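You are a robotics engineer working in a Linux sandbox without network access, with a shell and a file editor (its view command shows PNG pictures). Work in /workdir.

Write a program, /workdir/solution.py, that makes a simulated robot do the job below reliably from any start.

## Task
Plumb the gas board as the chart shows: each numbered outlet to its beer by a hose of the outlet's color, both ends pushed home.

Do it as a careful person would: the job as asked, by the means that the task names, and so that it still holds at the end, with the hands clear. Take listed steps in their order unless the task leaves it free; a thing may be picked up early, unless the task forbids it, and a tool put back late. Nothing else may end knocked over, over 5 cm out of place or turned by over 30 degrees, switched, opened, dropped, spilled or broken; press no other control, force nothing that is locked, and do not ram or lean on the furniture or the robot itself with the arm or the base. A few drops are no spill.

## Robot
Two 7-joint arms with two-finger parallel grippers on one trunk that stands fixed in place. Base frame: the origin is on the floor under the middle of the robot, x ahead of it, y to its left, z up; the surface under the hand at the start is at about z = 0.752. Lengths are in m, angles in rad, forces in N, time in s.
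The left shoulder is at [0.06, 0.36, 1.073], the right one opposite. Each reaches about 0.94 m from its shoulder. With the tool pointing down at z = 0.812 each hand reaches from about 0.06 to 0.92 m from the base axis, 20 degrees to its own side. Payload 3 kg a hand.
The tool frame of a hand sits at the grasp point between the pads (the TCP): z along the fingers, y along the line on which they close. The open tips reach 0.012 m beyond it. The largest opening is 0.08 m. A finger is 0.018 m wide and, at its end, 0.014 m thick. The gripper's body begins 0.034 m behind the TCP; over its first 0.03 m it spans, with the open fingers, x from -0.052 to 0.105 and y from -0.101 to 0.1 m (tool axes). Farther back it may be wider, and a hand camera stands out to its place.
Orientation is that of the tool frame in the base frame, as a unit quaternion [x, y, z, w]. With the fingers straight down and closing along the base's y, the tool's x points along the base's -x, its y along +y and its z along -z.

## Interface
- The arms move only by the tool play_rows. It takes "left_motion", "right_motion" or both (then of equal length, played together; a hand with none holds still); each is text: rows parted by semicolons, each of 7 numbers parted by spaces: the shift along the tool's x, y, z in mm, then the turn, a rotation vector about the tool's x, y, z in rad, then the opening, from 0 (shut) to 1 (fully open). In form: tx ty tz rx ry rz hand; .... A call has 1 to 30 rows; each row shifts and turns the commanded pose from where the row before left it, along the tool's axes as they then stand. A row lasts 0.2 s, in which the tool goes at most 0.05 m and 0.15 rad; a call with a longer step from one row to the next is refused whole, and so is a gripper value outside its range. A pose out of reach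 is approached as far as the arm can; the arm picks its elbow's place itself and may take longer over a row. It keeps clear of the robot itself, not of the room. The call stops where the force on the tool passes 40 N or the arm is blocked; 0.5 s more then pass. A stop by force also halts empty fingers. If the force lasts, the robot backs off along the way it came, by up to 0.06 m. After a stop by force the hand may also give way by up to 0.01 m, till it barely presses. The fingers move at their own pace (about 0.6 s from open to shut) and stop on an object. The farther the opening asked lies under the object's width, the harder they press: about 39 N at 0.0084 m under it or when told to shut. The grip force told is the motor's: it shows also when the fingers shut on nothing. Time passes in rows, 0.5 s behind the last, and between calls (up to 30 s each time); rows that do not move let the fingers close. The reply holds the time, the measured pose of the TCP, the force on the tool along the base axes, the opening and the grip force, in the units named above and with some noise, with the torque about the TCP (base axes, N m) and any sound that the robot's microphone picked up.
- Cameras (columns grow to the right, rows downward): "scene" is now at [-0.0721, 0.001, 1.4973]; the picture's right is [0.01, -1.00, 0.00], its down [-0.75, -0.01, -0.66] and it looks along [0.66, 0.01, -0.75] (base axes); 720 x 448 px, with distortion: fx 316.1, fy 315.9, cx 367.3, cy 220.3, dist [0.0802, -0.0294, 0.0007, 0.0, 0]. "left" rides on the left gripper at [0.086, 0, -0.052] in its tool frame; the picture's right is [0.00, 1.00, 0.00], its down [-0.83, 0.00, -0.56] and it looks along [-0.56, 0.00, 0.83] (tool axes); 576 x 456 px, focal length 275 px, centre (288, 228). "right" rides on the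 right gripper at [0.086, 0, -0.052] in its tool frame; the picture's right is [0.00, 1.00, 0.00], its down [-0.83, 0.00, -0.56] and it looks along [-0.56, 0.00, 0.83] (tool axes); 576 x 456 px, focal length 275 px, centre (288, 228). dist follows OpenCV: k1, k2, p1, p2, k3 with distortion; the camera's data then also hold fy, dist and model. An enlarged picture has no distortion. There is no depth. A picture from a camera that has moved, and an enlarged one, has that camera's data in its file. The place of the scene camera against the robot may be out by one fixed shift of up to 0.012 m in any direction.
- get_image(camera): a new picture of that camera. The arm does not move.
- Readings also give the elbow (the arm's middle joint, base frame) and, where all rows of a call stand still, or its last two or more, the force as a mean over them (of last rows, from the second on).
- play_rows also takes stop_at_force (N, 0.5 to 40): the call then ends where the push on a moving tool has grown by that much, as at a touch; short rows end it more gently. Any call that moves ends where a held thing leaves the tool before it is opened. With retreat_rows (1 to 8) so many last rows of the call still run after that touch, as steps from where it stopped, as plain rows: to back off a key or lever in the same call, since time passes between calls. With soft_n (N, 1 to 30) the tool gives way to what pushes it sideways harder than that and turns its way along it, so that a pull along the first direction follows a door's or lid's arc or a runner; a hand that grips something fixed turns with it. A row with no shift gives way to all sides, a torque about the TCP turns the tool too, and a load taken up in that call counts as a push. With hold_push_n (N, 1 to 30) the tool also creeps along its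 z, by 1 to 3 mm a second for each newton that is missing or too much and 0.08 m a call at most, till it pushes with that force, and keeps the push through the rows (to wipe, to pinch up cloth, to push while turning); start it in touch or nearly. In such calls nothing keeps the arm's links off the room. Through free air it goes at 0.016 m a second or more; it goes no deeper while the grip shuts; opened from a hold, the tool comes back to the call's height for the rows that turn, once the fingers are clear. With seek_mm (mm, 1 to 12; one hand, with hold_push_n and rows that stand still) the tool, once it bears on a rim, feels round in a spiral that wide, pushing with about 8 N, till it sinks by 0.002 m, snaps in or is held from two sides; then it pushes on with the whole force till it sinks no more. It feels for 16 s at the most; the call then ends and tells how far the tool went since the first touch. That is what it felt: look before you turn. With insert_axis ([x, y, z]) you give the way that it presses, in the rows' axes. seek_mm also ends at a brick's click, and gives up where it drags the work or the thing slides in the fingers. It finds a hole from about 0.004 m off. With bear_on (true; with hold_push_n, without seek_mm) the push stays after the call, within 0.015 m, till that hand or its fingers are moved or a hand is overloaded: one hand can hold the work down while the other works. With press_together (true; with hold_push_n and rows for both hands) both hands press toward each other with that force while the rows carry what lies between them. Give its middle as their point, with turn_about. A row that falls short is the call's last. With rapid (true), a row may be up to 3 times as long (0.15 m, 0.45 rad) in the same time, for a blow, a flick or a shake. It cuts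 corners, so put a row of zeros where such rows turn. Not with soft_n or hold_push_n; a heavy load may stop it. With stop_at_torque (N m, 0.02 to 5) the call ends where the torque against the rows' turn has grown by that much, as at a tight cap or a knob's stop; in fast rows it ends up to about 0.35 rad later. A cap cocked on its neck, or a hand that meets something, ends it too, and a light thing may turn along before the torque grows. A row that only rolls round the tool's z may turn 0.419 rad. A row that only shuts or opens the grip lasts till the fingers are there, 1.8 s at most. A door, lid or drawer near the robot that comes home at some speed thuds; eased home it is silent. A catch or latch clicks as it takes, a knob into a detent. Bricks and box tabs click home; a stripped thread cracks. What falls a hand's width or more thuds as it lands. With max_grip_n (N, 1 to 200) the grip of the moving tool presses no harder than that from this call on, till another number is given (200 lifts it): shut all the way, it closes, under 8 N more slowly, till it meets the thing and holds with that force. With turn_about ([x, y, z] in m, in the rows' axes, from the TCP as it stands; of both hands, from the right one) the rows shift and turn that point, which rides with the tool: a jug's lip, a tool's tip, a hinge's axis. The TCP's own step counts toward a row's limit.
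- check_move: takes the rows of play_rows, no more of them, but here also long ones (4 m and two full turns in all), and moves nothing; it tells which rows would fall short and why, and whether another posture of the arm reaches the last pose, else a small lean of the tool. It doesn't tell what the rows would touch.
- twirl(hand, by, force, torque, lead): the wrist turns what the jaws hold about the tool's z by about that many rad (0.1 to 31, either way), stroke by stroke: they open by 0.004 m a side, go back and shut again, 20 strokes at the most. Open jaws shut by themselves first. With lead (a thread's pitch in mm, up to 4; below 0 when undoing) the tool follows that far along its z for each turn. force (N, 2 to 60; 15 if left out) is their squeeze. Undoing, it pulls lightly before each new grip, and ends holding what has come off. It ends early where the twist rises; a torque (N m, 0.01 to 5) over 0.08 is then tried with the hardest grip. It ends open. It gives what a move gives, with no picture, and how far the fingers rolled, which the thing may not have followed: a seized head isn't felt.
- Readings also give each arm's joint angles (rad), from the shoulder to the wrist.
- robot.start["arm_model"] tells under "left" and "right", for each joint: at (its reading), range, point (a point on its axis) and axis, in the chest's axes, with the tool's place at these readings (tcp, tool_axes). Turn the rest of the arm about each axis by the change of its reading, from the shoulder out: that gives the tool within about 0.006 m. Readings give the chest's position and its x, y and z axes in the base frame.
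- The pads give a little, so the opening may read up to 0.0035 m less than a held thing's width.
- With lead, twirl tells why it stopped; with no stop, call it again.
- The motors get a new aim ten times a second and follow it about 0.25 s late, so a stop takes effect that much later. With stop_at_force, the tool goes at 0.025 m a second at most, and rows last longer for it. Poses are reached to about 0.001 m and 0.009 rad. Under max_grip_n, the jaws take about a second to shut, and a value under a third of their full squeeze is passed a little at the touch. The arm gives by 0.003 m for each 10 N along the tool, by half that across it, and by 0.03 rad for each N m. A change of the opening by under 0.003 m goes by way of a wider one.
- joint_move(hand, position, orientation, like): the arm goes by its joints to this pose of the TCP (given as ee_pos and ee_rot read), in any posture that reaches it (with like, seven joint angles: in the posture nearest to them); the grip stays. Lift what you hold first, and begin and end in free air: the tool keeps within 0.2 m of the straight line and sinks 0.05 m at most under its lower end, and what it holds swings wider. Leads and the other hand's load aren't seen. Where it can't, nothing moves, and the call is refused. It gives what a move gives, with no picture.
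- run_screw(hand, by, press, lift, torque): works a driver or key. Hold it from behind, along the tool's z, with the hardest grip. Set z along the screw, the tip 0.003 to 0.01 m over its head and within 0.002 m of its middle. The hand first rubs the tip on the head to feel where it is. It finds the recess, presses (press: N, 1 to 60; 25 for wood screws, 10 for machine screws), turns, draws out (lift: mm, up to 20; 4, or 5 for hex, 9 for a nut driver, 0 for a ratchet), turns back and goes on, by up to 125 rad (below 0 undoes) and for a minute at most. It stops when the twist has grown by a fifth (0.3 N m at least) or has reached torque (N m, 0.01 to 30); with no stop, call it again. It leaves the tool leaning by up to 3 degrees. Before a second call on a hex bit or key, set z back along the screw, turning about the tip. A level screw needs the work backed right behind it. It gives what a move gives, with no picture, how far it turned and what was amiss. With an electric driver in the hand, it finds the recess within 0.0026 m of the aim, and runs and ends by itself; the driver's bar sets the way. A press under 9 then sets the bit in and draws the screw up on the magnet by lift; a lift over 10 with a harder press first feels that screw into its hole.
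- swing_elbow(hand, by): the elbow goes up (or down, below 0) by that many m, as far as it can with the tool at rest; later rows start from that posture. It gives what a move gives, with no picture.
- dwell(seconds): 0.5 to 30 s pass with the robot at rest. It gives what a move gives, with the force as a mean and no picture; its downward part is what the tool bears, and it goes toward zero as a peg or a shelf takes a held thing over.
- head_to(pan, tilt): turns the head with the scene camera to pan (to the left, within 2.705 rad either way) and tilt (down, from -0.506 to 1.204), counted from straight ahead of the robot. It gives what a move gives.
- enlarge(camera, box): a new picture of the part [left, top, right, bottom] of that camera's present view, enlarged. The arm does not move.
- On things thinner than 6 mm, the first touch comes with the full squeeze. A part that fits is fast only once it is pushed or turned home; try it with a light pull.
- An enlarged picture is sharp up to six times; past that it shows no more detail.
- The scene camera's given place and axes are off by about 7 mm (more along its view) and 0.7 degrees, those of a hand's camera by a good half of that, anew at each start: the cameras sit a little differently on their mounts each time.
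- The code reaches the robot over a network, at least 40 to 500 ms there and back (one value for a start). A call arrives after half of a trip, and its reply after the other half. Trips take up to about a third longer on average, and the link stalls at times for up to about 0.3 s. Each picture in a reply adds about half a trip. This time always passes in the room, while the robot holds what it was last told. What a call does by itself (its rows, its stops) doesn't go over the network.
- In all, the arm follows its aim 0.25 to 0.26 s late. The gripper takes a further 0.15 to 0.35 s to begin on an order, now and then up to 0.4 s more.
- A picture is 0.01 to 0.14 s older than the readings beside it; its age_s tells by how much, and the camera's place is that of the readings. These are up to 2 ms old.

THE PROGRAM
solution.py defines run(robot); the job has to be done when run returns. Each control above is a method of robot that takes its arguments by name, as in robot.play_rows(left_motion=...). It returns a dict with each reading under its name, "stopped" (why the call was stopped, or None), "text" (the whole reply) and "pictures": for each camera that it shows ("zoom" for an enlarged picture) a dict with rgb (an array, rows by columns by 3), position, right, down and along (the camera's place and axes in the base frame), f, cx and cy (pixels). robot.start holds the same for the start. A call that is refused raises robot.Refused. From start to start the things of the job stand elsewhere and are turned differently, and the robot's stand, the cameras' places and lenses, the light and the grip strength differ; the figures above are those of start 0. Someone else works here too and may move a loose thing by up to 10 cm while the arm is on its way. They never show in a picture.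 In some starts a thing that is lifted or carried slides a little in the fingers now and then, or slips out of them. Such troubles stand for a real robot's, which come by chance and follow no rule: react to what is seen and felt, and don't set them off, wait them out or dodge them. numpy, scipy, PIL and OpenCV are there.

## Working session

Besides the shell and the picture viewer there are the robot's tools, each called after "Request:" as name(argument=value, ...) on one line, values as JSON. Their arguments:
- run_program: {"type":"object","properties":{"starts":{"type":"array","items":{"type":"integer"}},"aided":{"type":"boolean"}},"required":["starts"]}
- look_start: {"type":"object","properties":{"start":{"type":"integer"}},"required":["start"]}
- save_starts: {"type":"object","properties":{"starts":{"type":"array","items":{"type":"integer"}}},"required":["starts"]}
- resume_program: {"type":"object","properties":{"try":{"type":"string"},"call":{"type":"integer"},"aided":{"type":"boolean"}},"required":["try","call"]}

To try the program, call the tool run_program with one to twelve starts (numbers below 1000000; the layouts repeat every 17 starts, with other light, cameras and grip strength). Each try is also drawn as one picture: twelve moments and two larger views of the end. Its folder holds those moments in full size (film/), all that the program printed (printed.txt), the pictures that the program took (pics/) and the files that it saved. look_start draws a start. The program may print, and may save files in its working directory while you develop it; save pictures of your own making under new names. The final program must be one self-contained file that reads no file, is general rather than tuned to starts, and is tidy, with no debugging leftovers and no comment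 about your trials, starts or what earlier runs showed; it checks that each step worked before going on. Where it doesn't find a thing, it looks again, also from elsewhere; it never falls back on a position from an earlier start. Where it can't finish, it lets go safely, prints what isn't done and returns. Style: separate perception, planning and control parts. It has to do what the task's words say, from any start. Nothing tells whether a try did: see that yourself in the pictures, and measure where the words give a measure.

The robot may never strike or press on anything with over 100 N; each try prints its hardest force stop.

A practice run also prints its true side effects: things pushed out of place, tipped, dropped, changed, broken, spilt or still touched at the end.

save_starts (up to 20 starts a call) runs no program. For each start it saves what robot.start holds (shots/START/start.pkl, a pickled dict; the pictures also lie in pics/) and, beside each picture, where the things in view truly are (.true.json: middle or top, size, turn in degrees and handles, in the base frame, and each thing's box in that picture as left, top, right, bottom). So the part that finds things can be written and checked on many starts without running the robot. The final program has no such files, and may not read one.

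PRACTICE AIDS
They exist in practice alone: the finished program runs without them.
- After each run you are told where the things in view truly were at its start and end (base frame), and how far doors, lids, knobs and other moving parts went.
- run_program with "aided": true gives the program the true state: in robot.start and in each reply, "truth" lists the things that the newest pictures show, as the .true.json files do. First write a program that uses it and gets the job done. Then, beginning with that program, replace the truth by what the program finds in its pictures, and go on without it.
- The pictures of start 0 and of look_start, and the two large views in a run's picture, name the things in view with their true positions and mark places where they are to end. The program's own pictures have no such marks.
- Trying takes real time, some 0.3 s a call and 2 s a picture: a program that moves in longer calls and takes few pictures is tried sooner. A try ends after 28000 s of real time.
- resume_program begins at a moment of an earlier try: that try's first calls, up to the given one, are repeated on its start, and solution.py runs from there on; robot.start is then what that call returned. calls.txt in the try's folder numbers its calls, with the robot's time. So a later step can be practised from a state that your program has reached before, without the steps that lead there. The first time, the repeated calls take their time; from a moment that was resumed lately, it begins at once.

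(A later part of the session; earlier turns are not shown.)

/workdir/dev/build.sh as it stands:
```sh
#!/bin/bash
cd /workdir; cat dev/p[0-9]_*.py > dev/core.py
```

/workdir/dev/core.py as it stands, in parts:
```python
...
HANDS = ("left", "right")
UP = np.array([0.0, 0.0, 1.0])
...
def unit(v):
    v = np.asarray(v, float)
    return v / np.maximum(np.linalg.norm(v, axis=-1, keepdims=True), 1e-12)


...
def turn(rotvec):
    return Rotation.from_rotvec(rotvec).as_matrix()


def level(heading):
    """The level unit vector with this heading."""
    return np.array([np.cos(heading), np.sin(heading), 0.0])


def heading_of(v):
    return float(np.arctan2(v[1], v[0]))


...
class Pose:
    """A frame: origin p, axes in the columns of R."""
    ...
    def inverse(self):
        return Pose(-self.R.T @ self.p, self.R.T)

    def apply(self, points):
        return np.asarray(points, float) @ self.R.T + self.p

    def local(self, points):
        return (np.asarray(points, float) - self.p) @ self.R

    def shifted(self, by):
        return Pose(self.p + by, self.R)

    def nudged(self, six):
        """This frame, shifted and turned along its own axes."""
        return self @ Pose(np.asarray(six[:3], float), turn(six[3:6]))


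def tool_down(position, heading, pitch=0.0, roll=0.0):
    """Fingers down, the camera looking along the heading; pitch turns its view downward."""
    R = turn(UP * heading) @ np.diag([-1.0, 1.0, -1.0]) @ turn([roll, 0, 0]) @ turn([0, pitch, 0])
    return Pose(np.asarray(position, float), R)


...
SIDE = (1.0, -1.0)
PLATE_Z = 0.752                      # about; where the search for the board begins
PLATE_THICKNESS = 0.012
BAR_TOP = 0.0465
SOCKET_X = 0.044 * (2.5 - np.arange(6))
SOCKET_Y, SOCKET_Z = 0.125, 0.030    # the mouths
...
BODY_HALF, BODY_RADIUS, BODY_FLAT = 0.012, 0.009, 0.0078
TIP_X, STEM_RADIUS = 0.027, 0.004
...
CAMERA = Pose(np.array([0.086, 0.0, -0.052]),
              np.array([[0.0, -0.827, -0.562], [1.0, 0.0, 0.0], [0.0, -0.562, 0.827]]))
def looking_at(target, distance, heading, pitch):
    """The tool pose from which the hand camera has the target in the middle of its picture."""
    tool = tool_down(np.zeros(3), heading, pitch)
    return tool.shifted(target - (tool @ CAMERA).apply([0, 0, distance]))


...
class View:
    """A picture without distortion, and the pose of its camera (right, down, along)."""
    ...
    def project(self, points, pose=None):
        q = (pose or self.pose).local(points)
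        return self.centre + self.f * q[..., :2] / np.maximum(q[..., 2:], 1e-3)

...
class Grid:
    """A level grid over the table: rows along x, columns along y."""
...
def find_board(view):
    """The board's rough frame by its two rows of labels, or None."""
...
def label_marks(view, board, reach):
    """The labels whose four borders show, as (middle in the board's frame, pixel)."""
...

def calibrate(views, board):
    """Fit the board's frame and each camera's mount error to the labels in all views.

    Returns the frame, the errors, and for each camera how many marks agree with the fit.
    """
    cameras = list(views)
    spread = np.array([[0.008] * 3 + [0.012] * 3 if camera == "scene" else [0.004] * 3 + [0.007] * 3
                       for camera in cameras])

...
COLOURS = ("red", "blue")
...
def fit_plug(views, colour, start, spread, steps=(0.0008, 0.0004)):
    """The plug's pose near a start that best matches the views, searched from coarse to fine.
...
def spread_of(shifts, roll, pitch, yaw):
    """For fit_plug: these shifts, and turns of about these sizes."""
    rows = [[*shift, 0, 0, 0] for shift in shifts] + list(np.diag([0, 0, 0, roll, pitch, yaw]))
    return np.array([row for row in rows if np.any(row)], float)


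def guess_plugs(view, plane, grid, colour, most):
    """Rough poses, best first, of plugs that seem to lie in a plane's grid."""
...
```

View /workdir/tmp/m.png

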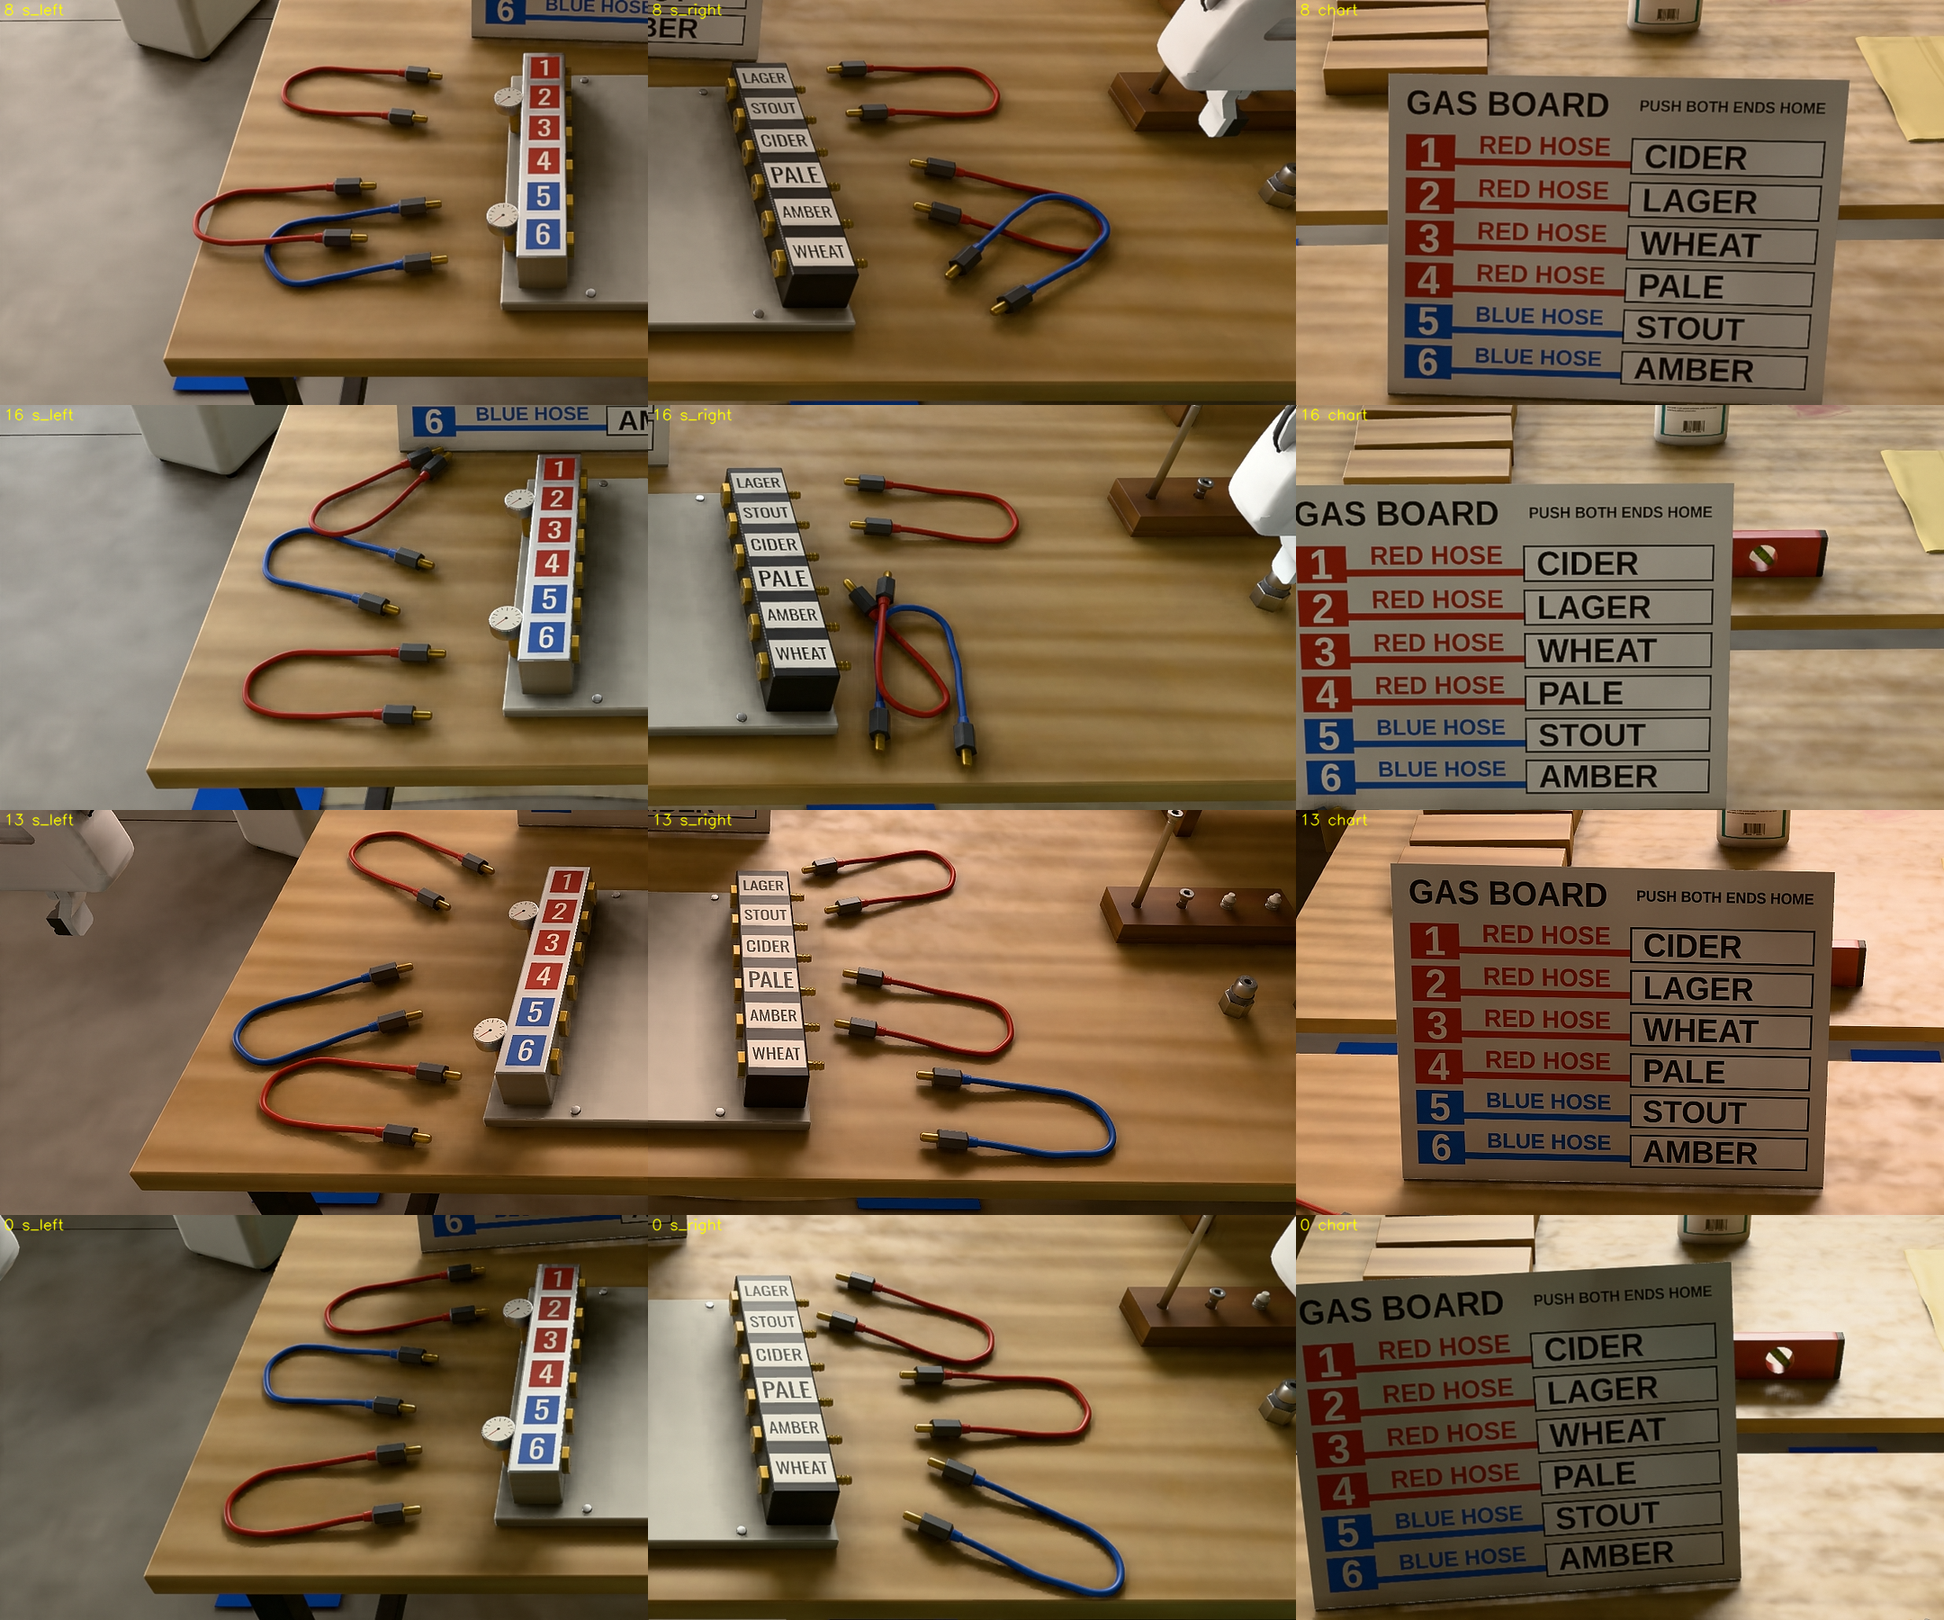

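```bash
cd /workdir; python3 - <<'EOF'
s=open('dev/p2_view.py').read()
a=s.index("def calibrate(")
s=s[:a]+'''def calibrate(views, rough):
    """Fit the board's frame and each camera's mount error to the labels in all views.

    rough holds the board as each camera has it. Returns the frame, the errors, and for each
    camera how many marks agree with the fit.
    """
    cameras = list(views)
    spread = np.array([[0.01] * 3 + [0.012] * 3 if camera == "scene" else [0.004] * 3 + [0.007] * 3
                       for camera in cameras])

    def unpack(x):
        return Pose(x[:3], turn(UP * x[3])), dict(zip(cameras, x[4:].reshape(-1, 6)))

    def misses(x, found):
        frame, errors = unpack(x)
        return [view.project(frame.apply(points), view.told.nudged(errors[camera])) - pixels
                for camera, view, points, pixels in found]

    def residuals(x, found):
        priors = np.append(x[4:] / spread.ravel(), (x[2] - PLATE_Z) / 0.0005)
        return np.concatenate([miss.ravel() for miss in misses(x, found)] + [0.25 * priors])

    x = np.concatenate([rough["left"].p, [heading_of(rough["left"].R[:, 0])], np.zeros(spread.size)])
    for reach, loss, scale in ((0.02, "soft_l1", 2.0), (0.008, "cauchy", 0.7), (0.002, "cauchy", 0.4)):
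        found = []
        for camera in cameras:
            for view in views[camera]:
                view.pose = view.told.nudged(unpack(x)[1][camera])
                marks = label_marks(view, rough[camera], reach)
                if marks:
                    found.append((camera, view, *map(np.array, zip(*marks))))
        x = least_squares(residuals, x, args=(found,), loss=loss, f_scale=scale, x_scale=1e-3).x
        rough = dict.fromkeys(cameras, unpack(x)[0])
    agreeing = dict.fromkeys(cameras, 0)
    for (camera, *_), miss in zip(found, misses(x, found)):
        agreeing[camera] += int((np.linalg.norm(miss, axis=1) < 1.0).sum())
    return *unpack(x), agreeing
'''
open('dev/p2_view.py','w').write(s)
EOF
cat > dev/p5_ctl.py <<'EOF'


# ----------------------------------------------------------------------------------------------
# Control: arms and cameras
# ----------------------------------------------------------------------------------------------

def gap(a, b):
    """How far two poses are apart: shift and turn."""
    return np.linalg.norm(a.p - b.p), Rotation.from_matrix(a.R.T @ b.R).magnitude()


def glide(start, goals, shift=0.045, angle=0.14):
    """Row poses along straight legs through the goals, easing in and out."""
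    knots = [start] + list(goals)
    turns = [Rotation.from_matrix(a.R.T @ b.R).as_rotvec() for a, b in zip(knots, knots[1:])]
    lengths = [max(np.linalg.norm(b.p - a.p) / shift, np.linalg.norm(t) / angle, 1e-6)
               for a, b, t in zip(knots, knots[1:], turns)]
    ends = np.cumsum([0.0] + lengths)
    count = int(np.ceil(ends[-1])) + (2 if ends[-1] > 1 else 0)
    speeds = np.minimum(1.0, np.minimum(np.arange(1, count + 1), np.arange(count, 0, -1)) / 2)
    poses = []
    for s in np.cumsum(speeds) / speeds.sum() * ends[-1]:
        k = min(int(np.searchsorted(ends, s, "right")) - 1, len(lengths) - 1)
        t = (s - ends[k]) / lengths[k]
        a, b = knots[k], knots[k + 1]
        poses.append(Pose(a.p + t * (b.p - a.p), a.R @ turn(t * turns[k])))
    return poses


def as_rows(poses, opening):
    """The rows that lead from the first pose through the others."""
    steps = [a.inverse() @ b for a, b in zip(poses, poses[1:])]
    rows = [[*(1000 * s.p), *Rotation.from_matrix(s.R).as_rotvec(), opening / 0.08] for s in steps]
    return ";".join(" ".join(f"{v:.5f}" for v in row) for row in rows)


class Body:
    """The arms and cameras. Every move starts from the measured pose, so errors don't add up."""

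    def __init__(self, robot):
        self.robot = robot
        self.reading = robot.start
        self.grip = {hand: 0.08 for hand in HANDS}
        self.mount_error = {}

    def pose(self, hand):
        return Pose(np.array(self.reading[hand + "_ee_pos"], float),
                    Rotation.from_quat(self.reading[hand + "_ee_rot"]).as_matrix())

    def opening(self, hand):
        return self.reading[hand + "_opening"]

    def force(self, hand):
        return np.array(self.reading.get(hand + "_mean force", self.reading[hand + "_contact_force"]))

    def look(self, camera, box=None):
        if box is None:
            picture = self.robot.get_image(camera=camera)["pictures"][camera]
        else:
            picture = self.robot.enlarge(camera=camera, box=[int(v) for v in box])["pictures"]["zoom"]
        return View(picture, self.mount_error.get(camera))

    def play(self, paths, **options):
        """Run row poses, the first being where each hand is. True if all got to their last."""
        count = max(len(path) for path in paths.values())
        paths = {hand: path + path[-1:] * (count - len(path)) for hand, path in paths.items()}
        for first in range(0, count - 1, 30):
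            part = {hand: path[first:first + 31] for hand, path in paths.items()}
            self.reading = self.robot.play_rows(
                **{hand + "_motion": as_rows(poses, self.grip[hand]) for hand, poses in part.items()},
                **options)
            if self.reading["stopped"] or "out of reach" in self.reading["text"]:
                return False
        return True

    def move(self, goals, rest=0, **options):
        """Take each hand through its list of poses, then rest for so many rows."""
        return self.play({hand: [self.pose(hand)] + glide(self.pose(hand), poses) + poses[-1:] * rest
                          for hand, poses in goals.items()}, **options)

    def settle(self, hand, goal):
        """Go to a pose near by, to a fraction of a millimetre."""
        for _ in range(3):
            if not self.move({hand: [goal]}):
                return False
            shift, angle = gap(self.pose(hand), goal)
            if shift < 0.0006 and angle < 0.015:
                break
        return True

    def step(self, hand, shift, rest=0, **options):
        return self.move({hand: [self.pose(hand).shifted(shift)]}, rest, **options)

    def hold_still(self, hand, rows=1, **options):
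        return self.play({hand: [self.pose(hand)] * (rows + 1)}, **options)

    def set_grip(self, hand, opening):
        self.grip[hand] = opening
        self.hold_still(hand)
EOF
bash dev/build.sh
cat > dev/aid.py <<'EOF'
import sys,pickle,time,json; sys.path.insert(0,'/workdir/dev')
from core import *
np.set_printoptions(precision=4,suppress=True,linewidth=200)
rad=np.radians
class Rec:
    """records pictures with their truth"""
    def __init__(s,robot): s.r=robot; s.start=robot.start; s.Refused=robot.Refused; s.log=[]; s.tag=''; s.last=robot.start
    def __getattr__(s,n):
        def f(**k):
            r=getattr(s.r,n)(**k)
            if n in('get_image','enlarge'):
                p=dict(list(r['pictures'].values())[0]); p['rgb']=cv2.imencode('.png',p['rgb'])[1]
                s.log.append(dict(tag=s.tag,camera=k['camera'],pic=p,truth=r.get('truth'),reading={a:b for a,b in s.last.items() if a[:4] in('left','righ','cloc')})); s.truth=r.get('truth')
            elif 'clock' in r:
                s.last=r
                for l in r['text'].split('\n'):
                    if 'reach' in l or 'short' in l: print('   !!',l[:200])
                if r.get('stopped'): print('   !! stop',r['stopped'][:110])
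            return r
        return f
def true_plugs(truth):
    out=[]
    for t in truth or []:
        if 'plug' in t['name']:
            h=np.radians(t['yaw']+90); R=turn(UP*h)@turn([0,np.radians(90-t['tilt']),0])
            out.append((Pose(np.array(t['centre'])-0.0025*R[:,0],R),t['tilt']))
    return out
def vs_truth(b,pose):
    T=[t for t in (b.robot.truth or []) if 'plug' in t['name']]
    if not T: return ''
    c=pose.apply([0.0025,0,0]); t=min(T,key=lambda t:np.linalg.norm(c-t['centre']))
    return f"err {np.round(1000*(c-t['centre']),1)} tilt {np.degrees(np.arccos(-pose.R[2,0])):.0f}/{t['tilt']}"
def say(b,h,what):
    r=b.reading
    print(f"[{r['clock']}] {what} {h}",'F',r[h+'_contact_force'],r.get(h+'_mean force',''),'op',r[h+'_opening'],r.get('heard',''),'q',np.round(r[h+'_joint angles'],2))
EOF
cat > solution.py <<'EOF'
import sys; sys.path.insert(0,'/workdir/dev')
from aid import *
PARK={'left':tool_down([0.36,0.54,1.05],0),'right':tool_down([0.36,-0.56,1.05],0)}
def box(v0,pts):
    uv=v0.project(pts); return [*uv.min(0),*uv.max(0)]
def park(b,h):
    b.reading=b.robot.joint_move(hand=h,position=list(PARK[h].p),orientation=list(Rotation.from_matrix(PARK[h].R).as_quat()),like=b.like[h]); say(b,h,'park')
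def setup(b):
    b.move({h:[PARK[h]] for h in HANDS})
    b.like={h:b.reading[h+'_joint angles'] for h in HANDS}; print(b.like)
    print(b.robot.check_move(left_motion=as_rows([PARK['left'],tool_down([0.7,0.3,0.9],0),tool_down([1.2,0.3,0.9],1)],0.08)))
    print(b.robot.check_move(left_motion=as_rows([PARK['left'],tool_down([0.7,0.3,0.9],0)],0.08)))
    b.reading=b.robot.head_to(pan=0,tilt=0.75)
    b.v0=View(b.robot.get_image(camera='scene')['pictures']['scene'])
    rough={'scene':find_board(b.look('scene',[120,60,600,360]))}; board=rough['scene']
    V={'scene':[b.look('scene',box(b.v0,board.apply([[x,y,0.05] for x in(-.16,.16) for y in (-.2,.2)])))]}
    b.robot.tag='chart'; b.look('scene',box(b.v0,board.apply([[0.2,y,z] for z in(0,.36) for y in (-.33,.33)])))
    b.robot.tag='cal'
    for h,s in zip(HANDS,SIDE):
        g=looking_at(board.apply([0.06,s*0.05,BAR_TOP]),0.36,-s*0.2,0)
        b.move({h:[g]},rest=1); V[h]=[b.look(h)]; board=rough[h]=find_board(V[h][0])
        for k,(y,d,hd,pt,rl) in enumerate([(0.15,0.22,0,25,0),(0.15,0.22,55,8,0),(0.15,0.21,-80,5,25)]):
            g=tool_down(np.zeros(3),s*rad(hd),rad(pt),s*rad(rl)); g=g.shifted(board.apply([0,s*y,BAR_TOP])-(g@CAMERA).apply([0,0,d]))
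            b.move({h:[g]},rest=1); print('cal',g.p,g.R[:,2]); V[h].append(b.look(h))
        b.move({h:[b.pose(h).shifted(0.1*UP),PARK[h]]})
    board,err,n=calibrate(V,rough); b.mount_error=err; b.v0.pose=b.v0.told.nudged(err['scene'])
    print('board',board.p,heading_of(board.R[:,0]),n,err,{k:v.p for k,v in rough.items()})
    return board
def survey(b,board,s):
    b.robot.tag='survey'
    v=b.look('scene',box(b.v0,board.apply([[x,y,0.0] for x in(-.24,.28) for y in (s*.18,s*.5)])))
    plane=board.nudged([0,0,BODY_FLAT-PLATE_THICKNESS,0,0,0]); grid=Grid([-.22,min(s*.18,s*.5)],[.28,max(s*.18,s*.5)],0.002)
    P=[fit_plug([v],c,g,spread_of(np.eye(3)[:2]*0.003,0.1,0,0.2),(0.0007,)) for c in COLOURS for g in guess_plugs(v,plane,grid,c,10)]
    return [p for p in P if p.score>0.7]
def upright(pose):
    x=pose.R[:,0]; y=unit(np.cross(UP,x)); return Pose(pose.p,np.column_stack([x,y,np.cross(x,y)]))
def pick(b,h,plug,s):
    GRIP=tool_down([-0.002,0,0.0068],np.pi,rad(12))
    g=upright(plug.pose)@GRIP; b.grip[h]=0.034
    side=g.R[:,1]*-np.sign(g.R[0,1])
    b.move({h:[Pose(np.array([0.5,g.p[1],1.0]),g.R),g.shifted(UP*0.10+0.07*side)]},rest=1); say(b,h,'above')
    b.robot.tag='above'; V=[b.look(h)]
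    b.move({h:[g.shifted(UP*0.045)]},rest=1); b.robot.tag='near'; V.append(b.look(h))
    p=fit_plug(V,plug.colour,plug.pose,spread_of(np.eye(3)*0.003,0.3,0.1,0.1)); print('  lying',p.score,vs_truth(b,p.pose))
    p.pose.p[2]=max(p.pose.p[2],0.7478)
    g=upright(p.pose)@GRIP
    b.settle(h,g.shifted(UP*0.02))
    b.move({h:[g]},stop_at_force=6); b.set_grip(h,0); say(b,h,'grip')
    return b.pose(h).inverse()@upright(p.pose)
def in_hand(b,h,held,colour,tag):
    b.robot.tag=tag; v=b.look(h,[188,270,388,430]); T=b.pose(h)
    sp=spread_of(np.diag([0.002,0.0003,0.002])@T.R.T,0.4,0.08,0.01)
    x=unit(held.R[:,0]*[1,0,1]); y=np.array([0,-1.,0]); held=Pose(held.p*[1,0,1],np.column_stack([x,y,np.cross(x,y)]))
    p=fit_plug([v],colour,T@held,sp,(0.0006,0.0002)); new=T.inverse()@p.pose
    print('  inhand',tag,'%.2f'%p.score,np.round(new.p*1000,1),'pitch %.1f'%np.degrees(np.arcsin(new.R[2,0])),'was',np.round(held.p*1000,1),'%.1f'%np.degrees(np.arcsin(held.R[2,0])),vs_truth(b,p.pose))
    x=unit(new.R[:,0]*[1,0,1]); return Pose(new.p*[1,0,1],np.column_stack([x,y,np.cross(x,y)]))
def facing_tool(p,x,d):
    z=unit(d-x*(d@x)); return Pose(p,np.column_stack([x,np.cross(z,x),z]))
def take(b,o,s,colour,N):
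    d=level(s*rad(70)); b.grip[o]=0.06
    g=facing_tool(N-0.13*d,-UP,d); side=g.R[:,1]*-np.sign(g.R[0,1])
    b.move({o:[tool_down(g.p-0.1*d+0.03*UP,s*rad(70),-0.6),g.shifted(0.05*side)]},rest=1); say(b,o,'face')
    b.robot.tag='hang'; V=[b.look(o)]; b.robot.tag='hang_scene'; b.look('scene',box(b.v0,N+np.array([[0,-.3,0.4],[0,.3,-0.15]])))
    b.move({o:[g.shifted(-0.04*side)]},rest=1); b.robot.tag='hang'; V.append(b.look(o))
    plane=Pose(N,np.column_stack([UP,np.cross(-d,UP),-d])); G=guess_plugs(V[1],plane,Grid([-.1,-.13],[.12,.13],0.002),colour,5)
    P=[]
    for q in G:
        ray=unit(q.p-V[1].pose.p)
        p=fit_plug(V[1:],colour,q,spread_of([ray*0.02,*np.eye(3)*0.002],0.4,0.3,0.15),(0.0008,))
        p=fit_plug(V,colour,p.pose,spread_of([ray*0.01,*np.eye(3)*0.001],0.4,0.15,0.1)); P.append(p); print('  hanging %.2f'%p.score,p.pose.p-N,p.pose.R[:,0],vs_truth(b,p.pose))
    p=max(P,key=lambda p:p.score)
    g=facing_tool(p.pose.apply([-0.002,0,0]),p.pose.R[:,0],d)
    b.move({o:[g.nudged([0,0,-0.09,0,0,0]),g.nudged([0,0,-0.045,0,0,0])]},rest=1); b.robot.tag='hang_near'; V.append(b.look(o))
    p=fit_plug(V[1:],colour,p.pose,spread_of(np.eye(3)*0.002,0.3,0.1,0.1)); print('  hanging %.2f'%p.score,p.pose.p-N,p.pose.R[:,0],vs_truth(b,p.pose))
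    g=facing_tool(p.pose.apply([-0.002,0,0]),p.pose.R[:,0],d)
    b.grip[o]=0.04; b.settle(o,g); b.robot.tag='hang_in'; b.look(o); print('  before',vs_truth(b,p.pose))
    b.set_grip(o,0); say(b,o,'grip')
    return Pose(np.array([0.002,0,0]),np.diag([1.,-1,-1]))
def socket(board,bar,k,depth):
    f=board@Pose(np.array([SOCKET_X[k],SIDE[bar]*(SOCKET_Y-TIP_X+depth),SOCKET_Z]),turn(UP*SIDE[bar]*np.pi/2))
    return f@Pose(np.zeros(3),turn([SIDE[bar]*-rad(10 if k<2 else 0),0,0]))
def insert(b,h,board,bar,k,held,colour):
    held=in_hand(b,h,held,colour,'hover'); G=held.inverse(); mouth=socket(board,bar,k,0); ax=mouth.R[:,0]
    def tip(w): d=mouth.local((b.pose(h)@held).apply([TIP_X,0,0]))-[TIP_X,0,0]; print('  ',w,'tip',np.round(d*1000,1),'F',b.force(h),b.reading.get('heard',''),'op',b.opening(h)); return d[0]
    b.move({h:[socket(board,bar,k,-0.006)@G]}); b.settle(h,socket(board,bar,k,-0.003)@G); tip('pre')
    b.move({h:[socket(board,bar,k,0.024)@G]},stop_at_force=20); d=tip('push')
    if d<0.008:
        b.hold_still(h,2,hold_push_n=20,seek_mm=4,insert_axis=[float(v) for v in held.R[:,0]]); tip('seek')
    b.step(h,ax*0.012,stop_at_force=20); tip('again')
    b.hold_still(h,2); b.step(h,b.force(h)/2200,2); tip('relax')
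    b.step(h,-ax*0.003,3); tip('pull')
    b.step(h,ax*0.003); b.set_grip(h,0.027)
    b.step(h,UP*0.035); b.robot.tag='home'; b.look(h); print('   home',vs_truth(b,socket(board,bar,k,0.015)))
def run(robot):
    b=Body(Rec(robot)); b.board=None
    try: job(b)
    finally: pickle.dump(dict(log=b.robot.log,err=b.mount_error,board=b.board),open('D.pkl','wb'))
def job(b):
    board=b.board=setup(b)
    todo=[((0,2),'red'),((1,0),'red'),((3,3),'red'),((2,5),'red'),((4,1),'blue'),((5,4),'blue')]
    for bar in (0,1,0,1,0,1):
        s=SIDE[bar]; h=HANDS[bar]; o=HANDS[1-bar]
        plug=min(survey(b,board,s),key=lambda p:p.pose.p[0]); colour=plug.colour
        pair=[p for p in todo if p[1]==colour][0]; todo.remove(pair); pair=pair[0]; print('==',pair,colour,plug.pose.p,vs_truth(b,plug.pose))
        held=pick(b,h,plug,s); g=b.pose(h)
        top=board@Pose(np.array([-0.06,s*0.06,0.40]),turn(UP*s*np.pi/2))
        mid=Pose(np.array([0.55,(g.p[1]+top.p[1])/2,1.1]),turn(UP*np.pi))
        b.move({h:[g.shifted([min(0,0.72-g.p[0]),0,0.27]),mid@held.inverse(),top@held.inverse()]}); say(b,h,'top')
        held=in_hand(b,h,held,colour,'held')
        held2=take(b,o,s,colour,top.apply([-0.075,0,-0.18])); held2=in_hand(b,o,held2,colour,'held')
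        hover=socket(board,bar,pair[bar],-0.012).shifted(UP*0.025)
        wait=Pose(hover.p+[0,-s*0.19,0.08],turn(UP*-s*np.pi/2)@turn([0,rad(25),0]))
        b.move({h:[hover.shifted(UP*0.2)@held.inverse(),hover@held.inverse()],o:[Pose(wait.p+UP*0.08,wait.R)@held2.inverse()]*1}) if 0 else None
        b.move({h:[hover.shifted(UP*0.16)@held.inverse()],o:[wait.shifted(UP*0.08)@held2.inverse()]}); say(b,h,'spread'); say(b,o,'spread')
        b.move({h:[hover@held.inverse()],o:[wait@held2.inverse()]}); say(b,h,'low'); say(b,o,'low')
        b.robot.tag='both'; b.look('scene',box(b.v0,board.apply([[0,-.4,0.5],[-0.2,.4,0]])))
        insert(b,h,board,bar,pair[bar],held,colour)
        b.move({h:[b.pose(h).shifted([-0.05,s*0.05,0.12]),tool_down([0.45,s*0.4,1.05],-s*0.8)]})
        b.move({o:[socket(board,1-bar,pair[1-bar],-0.012).shifted(UP*z)@held2.inverse() for z in (0.06,0.025)]})
        insert(b,o,board,1-bar,pair[1-bar],held2,colour)
        b.move({o:[b.pose(o).shifted([-0.05,-s*0.05,0.12]),tool_down([0.45,-s*0.4,1.05],s*0.8)]})
        park(b,h); park(b,o)
    b.robot.tag='end'; b.look('scene',box(b.v0,board.apply([[x,y,0.05] for x in(-.16,.16) for y in (-.2,.2)])))
EOF
python3 - <<'EOF'
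import sys; sys.path.insert(0,'/workdir'); 
from solution import *
B=Pose(np.array([.6,0,.752]),np.eye(3))
for bar in (0,1): print((socket(B,bar,0,0)@Pose(np.array([0.002,0,0]),np.diag([1.,-1,-1])).inverse()).R[:,2])
for s in (1,-1): print(tool_down(np.zeros(3),s*rad(-80),rad(5),s*rad(25)).R[:,2], tool_down(np.zeros(3),s*rad(70),-0.6).R[:,2])
print(tool_down([-0.002,0,0.0068],np.pi,rad(12)).inverse())
EOF
```

```text
[ 0.1736 -0.     -0.9848]
[ 0.1736  0.     -0.9848]
[-0.4297  0.0127 -0.9029] [ 0.1931  0.5306 -0.8253]
[-0.4297 -0.0127 -0.9029] [ 0.1931 -0.5306 -0.8253]
Pose(p=array([ 0.0005, -0.    ,  0.0071]), R=array([[ 0.9781, -0.    ,  0.2079],
       [-0.    , -1.    ,  0.    ],
       [ 0.2079, -0.    , -0.9781]]))
```

```bash
cd /workdir; sed -i 's/\[(0.15,0.22,0,25,0),(0.15,0.22,55,8,0),(0.15,0.21,-80,5,25)\]/[(0.15,0.20,55,8,0),(0.12,0.26,-70,15,0),(0.15,0.20,-80,5,-25)]/' solution.py
```

```text
(no output)
```

Request:
run_program(starts=[2,9,11], aided=true)

```text
start 2: the program ran to its end; ended at 668 s after 378 calls; force stops 1, the hardest at 43 N; side effects: none; picture: runs/009_start2/film.png
truly, at the start (base frame, m): red gas hose middle [0.502, 0.341, 0.744]; red hose plug middle [0.47, 0.251, 0.748], turned -179.0 degrees; red hose plug middle [0.538, 0.252, 0.748], turned -179.0 degrees; red gas hose middle [0.583, -0.414, 0.744]; red hose plug middle [0.581, -0.318, 0.748], turned -20.0 degrees; red hose plug middle [0.645, -0.341, 0.748], turned -20.0 degrees; red gas hose middle [0.769, 0.352, 0.744]; red hose plug middle [0.7, 0.285, 0.748], turned 155.0 degrees; red hose plug middle [0.762, 0.256, 0.748], turned 155.0 degrees; red gas hose middle [0.737, -0.379, 0.744]; red hose plug middle [0.734, -0.283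, 0.748], turned -19.0 degrees; red hose plug middle [0.798, -0.305, 0.748], turned -19.0 degrees; blue gas hose middle [0.616, 0.307, 0.744]; blue hose plug middle [0.58, 0.218, 0.748], turned 179.0 degrees; blue hose plug middle [0.648, 0.217, 0.748], turned 179.0 degrees; blue gas hose middle [0.48, -0.44, 0.744]
truly, at the end (base frame, m): red gas hose middle [0.708, -0.045, 0.775]; red hose plug middle [0.72, 0.085, 0.782], turned 0.0 degrees; red hose plug middle [0.632, -0.145, 0.782], turned -171.0 degrees; red gas hose middle [0.689, -0.046, 0.775]; red hose plug middle [0.72, -0.145, 0.782], turned 179.0 degrees; red hose plug middle [0.628, -0.122, 0.761], turned 164.0 degrees; red gas hose middle [0.62, -0.029, 0.799]; red hose plug middle [0.588, 0.085, 0.782], turned 1.0 degrees; red hose plug middle [0.588, -0.145, 0.782], turned 170.0 degrees; red gas hose middle [0.584, -0.045, 0.796]; red hose plug middle [0.5, -0.145, 0.782], turned 180.0 degrees; red hose plug middle [0.632, 0.085, 0.783], turned 30.0 degrees; blue gas hose middle [0.556, -0.02, 0.789]; blue hose plug middle [0.5, 0.085, 0.782], turned 0.0 degrees; blue hose plug middle [0.544, -0.145, 0.782], turned -180.0 degrees; blue gas hose middle [0.645, -0.049, 0.767]
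.1224 -0.0673 -0.0718] [-0.9103  0.4137 -0.0115] err [-65.8 -59.  -59.3] tilt 89/31
  hanging 0.20 [-0.1222 -0.0661 -0.0559] [-0.8655  0.5008  0.0145] err [-65.5 -57.6 -43.3] tilt 91/31
  hanging 0.92 [-0.0582 -0.0068 -0.0118] [-0.165  -0.4869 -0.8577] err [ 0.2 -0.8 -1.4] tilt 31/31
  before err [ 0.2 -0.8 -1.4] tilt 31/31
[611.8] grip left F [-0.2, 0.2, -0.2] [-0.15, 0.1, 0.11] op 0.0156  q [ 2.36 -1.23 -1.97  2.39  2.06  1.01 -3.25]
  inhand held 0.77 [0.5 0.5 0.2] pitch 1.7 was [2. 0. 0.] 0.0 err [ 1.4 -0.3 -0.1] tilt 31/30
[616.3] spread right F [-1.0, -0.5, 0.3]  op 0.0167  q [ 0.1   0.04  0.45  2.27 -0.2   0.94 -0.88]
[616.3] spread left F [-0.1, -0.1, -0.9]  op 0.0156  q [ 2.34 -0.06 -1.82  2.4   0.56  0.58 -1.5 ]
[618.4] low right F [1.1, -0.6, -0.3]  op 0.0167  q [ 0.13  0.42  0.38  2.28 -0.54  0.62 -0.61]
[618.4] low left F [-0.2, 1.5, 0.6]  op 0.0156  q [ 2.66 -0.36 -2.15  2.44  0.21  0.32 -1.32]
  inhand hover 0.85 [-0.1  0.5  7.4] pitch 8.9 was [-0.7  0.   7.3] 10.2 err [-0.4  1.  -0.7] tilt 91/93
   pre tip [-2.1  0.1  0.2] F [ 0.2 -0.3 -0.5]  op 0.0167
   !! stop stopped in row 1 (right hand): the force on the tool changed by as much as was asked; the commanded pose now l
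   push tip [14.5  0.3  0.2] F [-0.4  2.9 -1.4] snap op 0.0167
   !! stop stopped in row 1 (right hand): the force on the tool changed by as much as was asked; the commanded pose now l
   again tip [14.7  0.3 -0. ] F [-0.4  3.  -0.5]  op 0.0166
   relax tip [14.7  0.2 -0.1] F [ 2.99 -0.02 -0.15]  op 0.0166
   pull tip [14.7  0.3 -0.1] F [ 6.18 -3.86 -2.7 ]  op 0.0166
   home err [-0.4 -0.2 -0.4] tilt 90/90
  inhand hover 0.93 [-0.   0.5  0.7] pitch 2.3 was [0.5 0.  0.2] 1.7 err [ 0.7 -0.2 -1.4] tilt 89/92
   pre tip [-3.1  0.2  0.1] F [-1.2  0.5  0.3]  op 0.0155
   !! stop stopped in row 1 (left hand): the force on the tool changed by as much as was asked; the commanded pose now li
   push tip [14.1  0.4  0. ] F [-1.4  6.5 -0.1] snap op 0.0146
   !! stop stopped in row 1 (left hand): the force on the tool changed by as much as was asked; the commanded pose now li
   again tip [14.5  0.  -0. ] F [ 1.2 -1.6 -2.8]  op 0.0146
   relax tip [14.5  0.  -0. ] F [-0.14  0.13 -0.61]  op 0.0146
   pull tip [14.4 -0.   0. ] F [-2.14  6.59  3.67]  op 0.0146
   home err [ 0.1  0.5 -1.4] tilt 90/88
[664.6] park right F [0.0, -1.0, 0.6]  op 0.0266  q [-0.18 -0.61 -0.39  2.67 -0.25  1.05 -0.38]
[667.8] park left F [-0.4, -0.2, -0.1]  op 0.027  q [-0.21 -0.63 -0.31  2.7  -0.21  1.06 -0.36]

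start 9: the program ran to its end; ended at 585 s after 384 calls; force stops 1, the hardest at 40 N; side effects: none; picture: runs/009_start9/film.png
truly, at the start (base frame, m): red gas hose middle [0.506, 0.257, 0.744]; red hose plug middle [0.512, 0.162, 0.748], turned -156.0 degrees; red hose plug middle [0.574, 0.19, 0.748], turned -156.0 degrees; red gas hose middle [0.701, -0.478, 0.744]; red hose plug middle [0.631, -0.411, 0.748], turned 25.0 degrees; red hose plug middle [0.693, -0.382, 0.748], turned 26.0 degrees; red gas hose middle [0.795, 0.254, 0.744]; red hose plug middle [0.77, 0.162, 0.748], turned -174.0 degrees; red hose plug middle [0.838, 0.168, 0.748], turned -175.0 degrees; red gas hose middle [0.821, -0.423, 0.744]; red hose plug middle [0.772, -0.341, 0.748], turned 10.0 degrees; red hose plug middle [0.838, -0.328, 0.748], turned 11.0 degrees; blue gas hose middle [0.674, 0.304, 0.744]; blue hose plug middle [0.652, 0.211, 0.748], turned -173.0 degrees; blue hose plug middle [0.719, 0.22, 0.748], turned -173.0 degrees; blue gas hose middle [0.489, -0.443, 0.744]
truly, at the end (base frame, m): red gas hose middle [0.733, -0.079, 0.805]; red hose plug middle [0.77, 0.035, 0.782], turned 0.0 degrees; red hose plug middle [0.682, -0.195, 0.782], turned -172.0 degrees; red gas hose middle [0.771, -0.075, 0.806]; red hose plug middle [0.77, -0.195, 0.782], turned 179.0 degrees; red hose plug middle [0.726, 0.035, 0.782], turned -179.0 degrees; red gas hose middle [0.665, -0.079, 0.805]; red hose plug middle [0.638, 0.035, 0.782], turned 1.0 degrees; red hose plug middle [0.638, -0.195, 0.782], turned -8.0 degrees; red gas hose middle [0.628, -0.088, 0.805]; red hose plug middle [0.55, -0.195, 0.782], turned 179.0 degrees; red hose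 plug middle [0.682, 0.035, 0.782], turned 13.0 degrees; blue gas hose middle [0.603, -0.071, 0.8]; blue hose plug middle [0.55, 0.035, 0.782], turned 0.0 degrees; blue hose plug middle [0.594, -0.195, 0.783], turned 153.0 degrees; blue gas hose middle [0.668, -0.079, 0.804]

  hanging 0.29 [-0.1215 -0.0619 -0.0558] [-0.8998  0.4347  0.0379] err [-66.6 -54.7 -52. ] tilt 92/29
  hanging 0.30 [-0.1214 -0.0642 -0.0451] [-0.9658  0.2564 -0.0392] err [-66.7 -57.5 -41.5] tilt 88/29
  hanging 0.88 [-0.0566 -0.0045 -0.0019] [-0.1473 -0.4406 -0.8856] err [ 0.1  0.4 -0.4] tilt 28/29
  before err [ 0.1  0.4 -0.4] tilt 28/29
[533.5] grip left F [0.4, -0.3, -0.2] [0.09, 0.2, -0.18] op 0.0151  q [ 1.02  0.55 -0.42  2.3   2.81  1.69 -2.47]
  inhand held 0.77 [1.  0.4 0.6] pitch 3.5 was [2. 0. 0.] 0.0 err [0.5 0.  1.1] tilt 30/29
[537.5] spread right F [0.0, 0.1, 0.1]  op 0.0169  q [ 0.16  0.12  0.29  2.17 -0.33  1.   -0.92]
[537.5] spread left F [0.2, 1.0, 0.7]  op 0.0146  q [ 1.4   0.31 -0.88  2.12  0.82  0.79 -1.59]
[539.4] low right F [-0.2, 0.2, -0.5]  op 0.0169  q [ 0.2   0.45  0.22  2.18 -0.54  0.71 -0.72]
[539.4] low left F [0.2, 0.5, -0.6]  op 0.0146  q [ 1.29  0.48 -0.75  2.11  1.06  0.74 -1.79]
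  inhand hover 0.83 [-0.6  0.4  8.4] pitch 13.9 was [-0.5  0.   7.6] 15.5 err [-0.5  1.4 -2.1] tilt 92/93
   pre tip [-3.   0.1  0.3] F [-0.5 -0.2 -0.5]  op 0.0169
   !! stop stopped in row 1 (right hand): the force on the tool changed by as much as was asked; the commanded pose now l
   push tip [13.2  0.2 -1. ] F [ 0.3  2.1 -0.3] snap op 0.0169
   !! stop stopped in row 1 (right hand): the force on the tool changed by as much as was asked; the commanded pose now l
   again tip [13.2  0.2 -0.9] F [0.8 0.6 0.2]  op 0.0169
   relax tip [13.2  0.2 -1. ] F [ 0.39 -1.87 -2.34]  op 0.0169
   pull tip [13.2  0.2 -1. ] F [ 0.22 -8.78 -1.47]  op 0.0169
   home err [-0.2 -1.3 -1.3] tilt 90/88
  inhand hover 0.98 [0.4 0.2 0.5] pitch 5.1 was [1.  0.  0.6] 3.5 err [ 0.4 -2.  -0.9] tilt 88/90
   pre tip [-2.2 -0.6 -0.1] F [0.4 0.6 0.4]  op 0.0146
   !! stop stopped in row 1 (left hand): the force on the tool changed by as much as was asked; the commanded pose now li
   push tip [14.3  0.3 -1. ] F [ 1.6 -2.7 -0.1] snap op 0.0146
   !! stop stopped in row 1 (left hand): the force on the tool changed by as much as was asked; the commanded pose now li
   again tip [14.4  0.3 -0.9] F [ 1.3 -1.2  0.7]  op 0.0146
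   relax tip [14.3  0.3 -0.9] F [0.34 1.61 0.16]  op 0.0146
   pull tip [14.3  0.3 -0.9] F [-2.16  8.24 -0.1 ]  op 0.0146
   home err [ 0.4 -0.7 -0.3] tilt 90/89
[579.3] park right F [-0.2, -0.5, -0.3]  op 0.0268  q [-0.14 -0.62 -0.43  2.67 -0.28  1.06 -0.35]
[584.5] park left F [0.4, 0.5, 0.4]  op 0.0267  q [-0.18 -0.64 -0.34  2.7  -0.23  1.06 -0.35]

start 11: the program ran to its end; ended at 533 s after 388 calls; force stops 1, the hardest at 43 N; side effects: none; picture: runs/009_start11/film.png
truly, at the start (base frame, m): red gas hose middle [0.503, 0.465, 0.744]; red hose plug middle [0.458, 0.381, 0.748], turned 173.0 degrees; red hose plug middle [0.526, 0.372, 0.748], turned 173.0 degrees; red gas hose middle [0.601, -0.329, 0.744]; red hose plug middle [0.573, -0.238, 0.748], turned -4.0 degrees; red hose plug middle [0.641, -0.242, 0.748], turned -4.0 degrees; red gas hose middle [0.759, 0.401, 0.744]; red hose plug middle [0.698, 0.328, 0.748], turned 161.0 degrees; red hose plug middle [0.762, 0.306, 0.748], turned 161.0 degrees; red gas hose middle [0.716, -0.338, 0.744]; red hose plug middle [0.701, -0.244, 0.748], turned -11.0 degrees; red hose plug middle [0.767, -0.257, 0.748], turned -11.0 degrees; blue gas hose middle [0.599, 0.439, 0.744]; blue hose plug middle [0.582, 0.345, 0.748], turned -169.0 degrees; blue hose plug middle [0.649, 0.357, 0.748], turned -170.0 degrees; blue gas hose middle [0.489, -0.337, 0.744]
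truly, at the end (base frame, m): red gas hose middle [0.691, 0.089, 0.765]; red hose plug middle [0.72, 0.185, 0.782], turned 0.0 degrees; red hose plug middle [0.634, 0.167, 0.76], turned 14.0 degrees; red gas hose middle [0.721, 0.074, 0.808]; red hose plug middle [0.72, -0.045, 0.782], turned 180.0 degrees; red hose plug middle [0.676, 0.185, 0.783], turned 163.0 degrees; red gas hose middle [0.558, 0.087, 0.771]; red hose plug middle [0.588, 0.185, 0.782], turned 0.0 degrees; red hose plug middle [0.493, 0.162, 0.761], turned 19.0 degrees; red gas hose middle [0.586, 0.055, 0.79]; red hose plug middle [0.5, -0.045, 0.782], turned 179.0 degrees; red hose plug middle [0.632, 0.185, 0.782], turned 1.0 degrees; blue gas hose middle [0.447, 0.091, 0.748]; blue hose plug middle [0.5, 0.185, 0.782], turned 0.0 degrees; blue hose plug middle [0.406, 0.125, 0.64], turned 20.0 degrees; blue gas hose middle [0.633, 0.085, 0.778]
009 ] err [-63.5 -46.6 -65.6] tilt 89/30
  hanging 0.24 [-0.1151 -0.0563 -0.0525] [-0.8123  0.1607 -0.5607] err [-61.1 -47.2 -49.5] tilt 56/30
  hanging 0.25 [-0.1135 -0.0544 -0.0801] [-0.8274  0.0431  0.56  ] err [-59.6 -45.6 -74.3] tilt 124/30
  hanging 0.89 [-0.0548 -0.0071 -0.0034] [-0.1406 -0.4576 -0.878 ] err [ 0.8  0.4 -0.2] tilt 29/30
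  before err [-0.2  0.4 -0.2] tilt 29/30
[486.2] grip left F [0.1, 1.5, -0.1] [-0.13, 0.09, 0.12] op 0.0152  q [ 1.92 -1.57 -1.84  2.5   1.71  0.57 -3.18]
  inhand held 0.76 [0.5 1.  1. ] pitch 2.2 was [2. 0. 0.] 0.0 err [ 2.1 -0.2  1.7] tilt 30/29
[489.9] spread right F [-0.5, -0.4, -0.1]  op 0.0165  q [ 0.44  0.25  0.3   1.99 -0.28  1.09 -0.68]
[489.9] spread left F [-0.8, 0.4, 0.0]  op 0.0152  q [ 1.34 -0.18 -1.02  2.52  0.39  0.62 -1.56]
[491.8] low right F [0.0, -1.0, 0.7]  op 0.0165  q [ 0.47  0.53  0.24  2.04 -0.43  0.8  -0.55]
[491.8] low left F [-0.4, 0.2, 0.7]  op 0.0152  q [ 1.36  0.22 -1.01  2.47  1.02  0.66 -2.05]
  inhand hover 0.83 [0.6 1.  9.2] pitch 15.0 was [1.6 0.  8.5] 13.9 err [-0.7  0.2 -1.1] tilt 89/93
   pre tip [-3.1  0.5  0.2] F [-0.2 -0.3  0.2]  op 0.0165
   !! stop stopped in row 1 (right hand): the force on the tool changed by as much as was asked; the commanded pose now l
   push tip [ 1.   0.2 -0.6] F [ 0.4  1.7 -3. ]  op 0.0165
   !! stop stopped in row 2 (right hand): it sank and bears again, or is held from two sides; the commanded pose is now t
   seek tip [14.1  0.5 -1.3] F [ 0.23  7.95 -2.51] snap op 0.0165
   !! stop stopped in row 1 (right hand): the force on the tool changed by as much as was asked; the commanded pose now l
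   again tip [14.1  0.6 -1.2] F [ 1.   1.4 -0.5]  op 0.0165
   relax tip [14.1  0.5 -1.3] F [-0.13 -2.5   0.82]  op 0.0165
   pull tip [14.   0.6 -1.2] F [-2.23 -9.08  2.5 ]  op 0.0165
   home err [-0.4 -0.7 -0.6] tilt 90/89
  inhand hover 0.95 [1.4 0.9 1.4] pitch 2.4 was [0.5 0.  1. ] 2.2 err [ 1.2 -1.  -1.6] tilt 90/91
   pre tip [-2.7 -0.   0.1] F [ 0.  -1.3 -0.3]  op 0.0154
   push tip [15.3  0.4 -1.2] F [  3.2 -18.    0.7] snap op 0.0153
   again tip [18.1  0.2 -0.7] F [  6.2 -37.   -0.4]  op 0.0146
   relax tip [18.1  0.4 -0.6] F [-5.88 -4.63  1.99]  op 0.0148
   pull tip [18.1  0.2 -0.6] F [-10.44   2.08   5.22]  op 0.0148
   home err [ 0.3 -0.1 -0.6] tilt 90/90
[528.0] park right F [-0.6, 0.3, -0.6]  op 0.0266  q [ 0.11 -0.71 -0.66  2.65 -0.45  1.13 -0.21]
[532.8] park left F [-0.2, -0.5, 0.3]  op 0.0266  q [-0.22 -0.63 -0.3   2.7  -0.2   1.06 -0.38]
```

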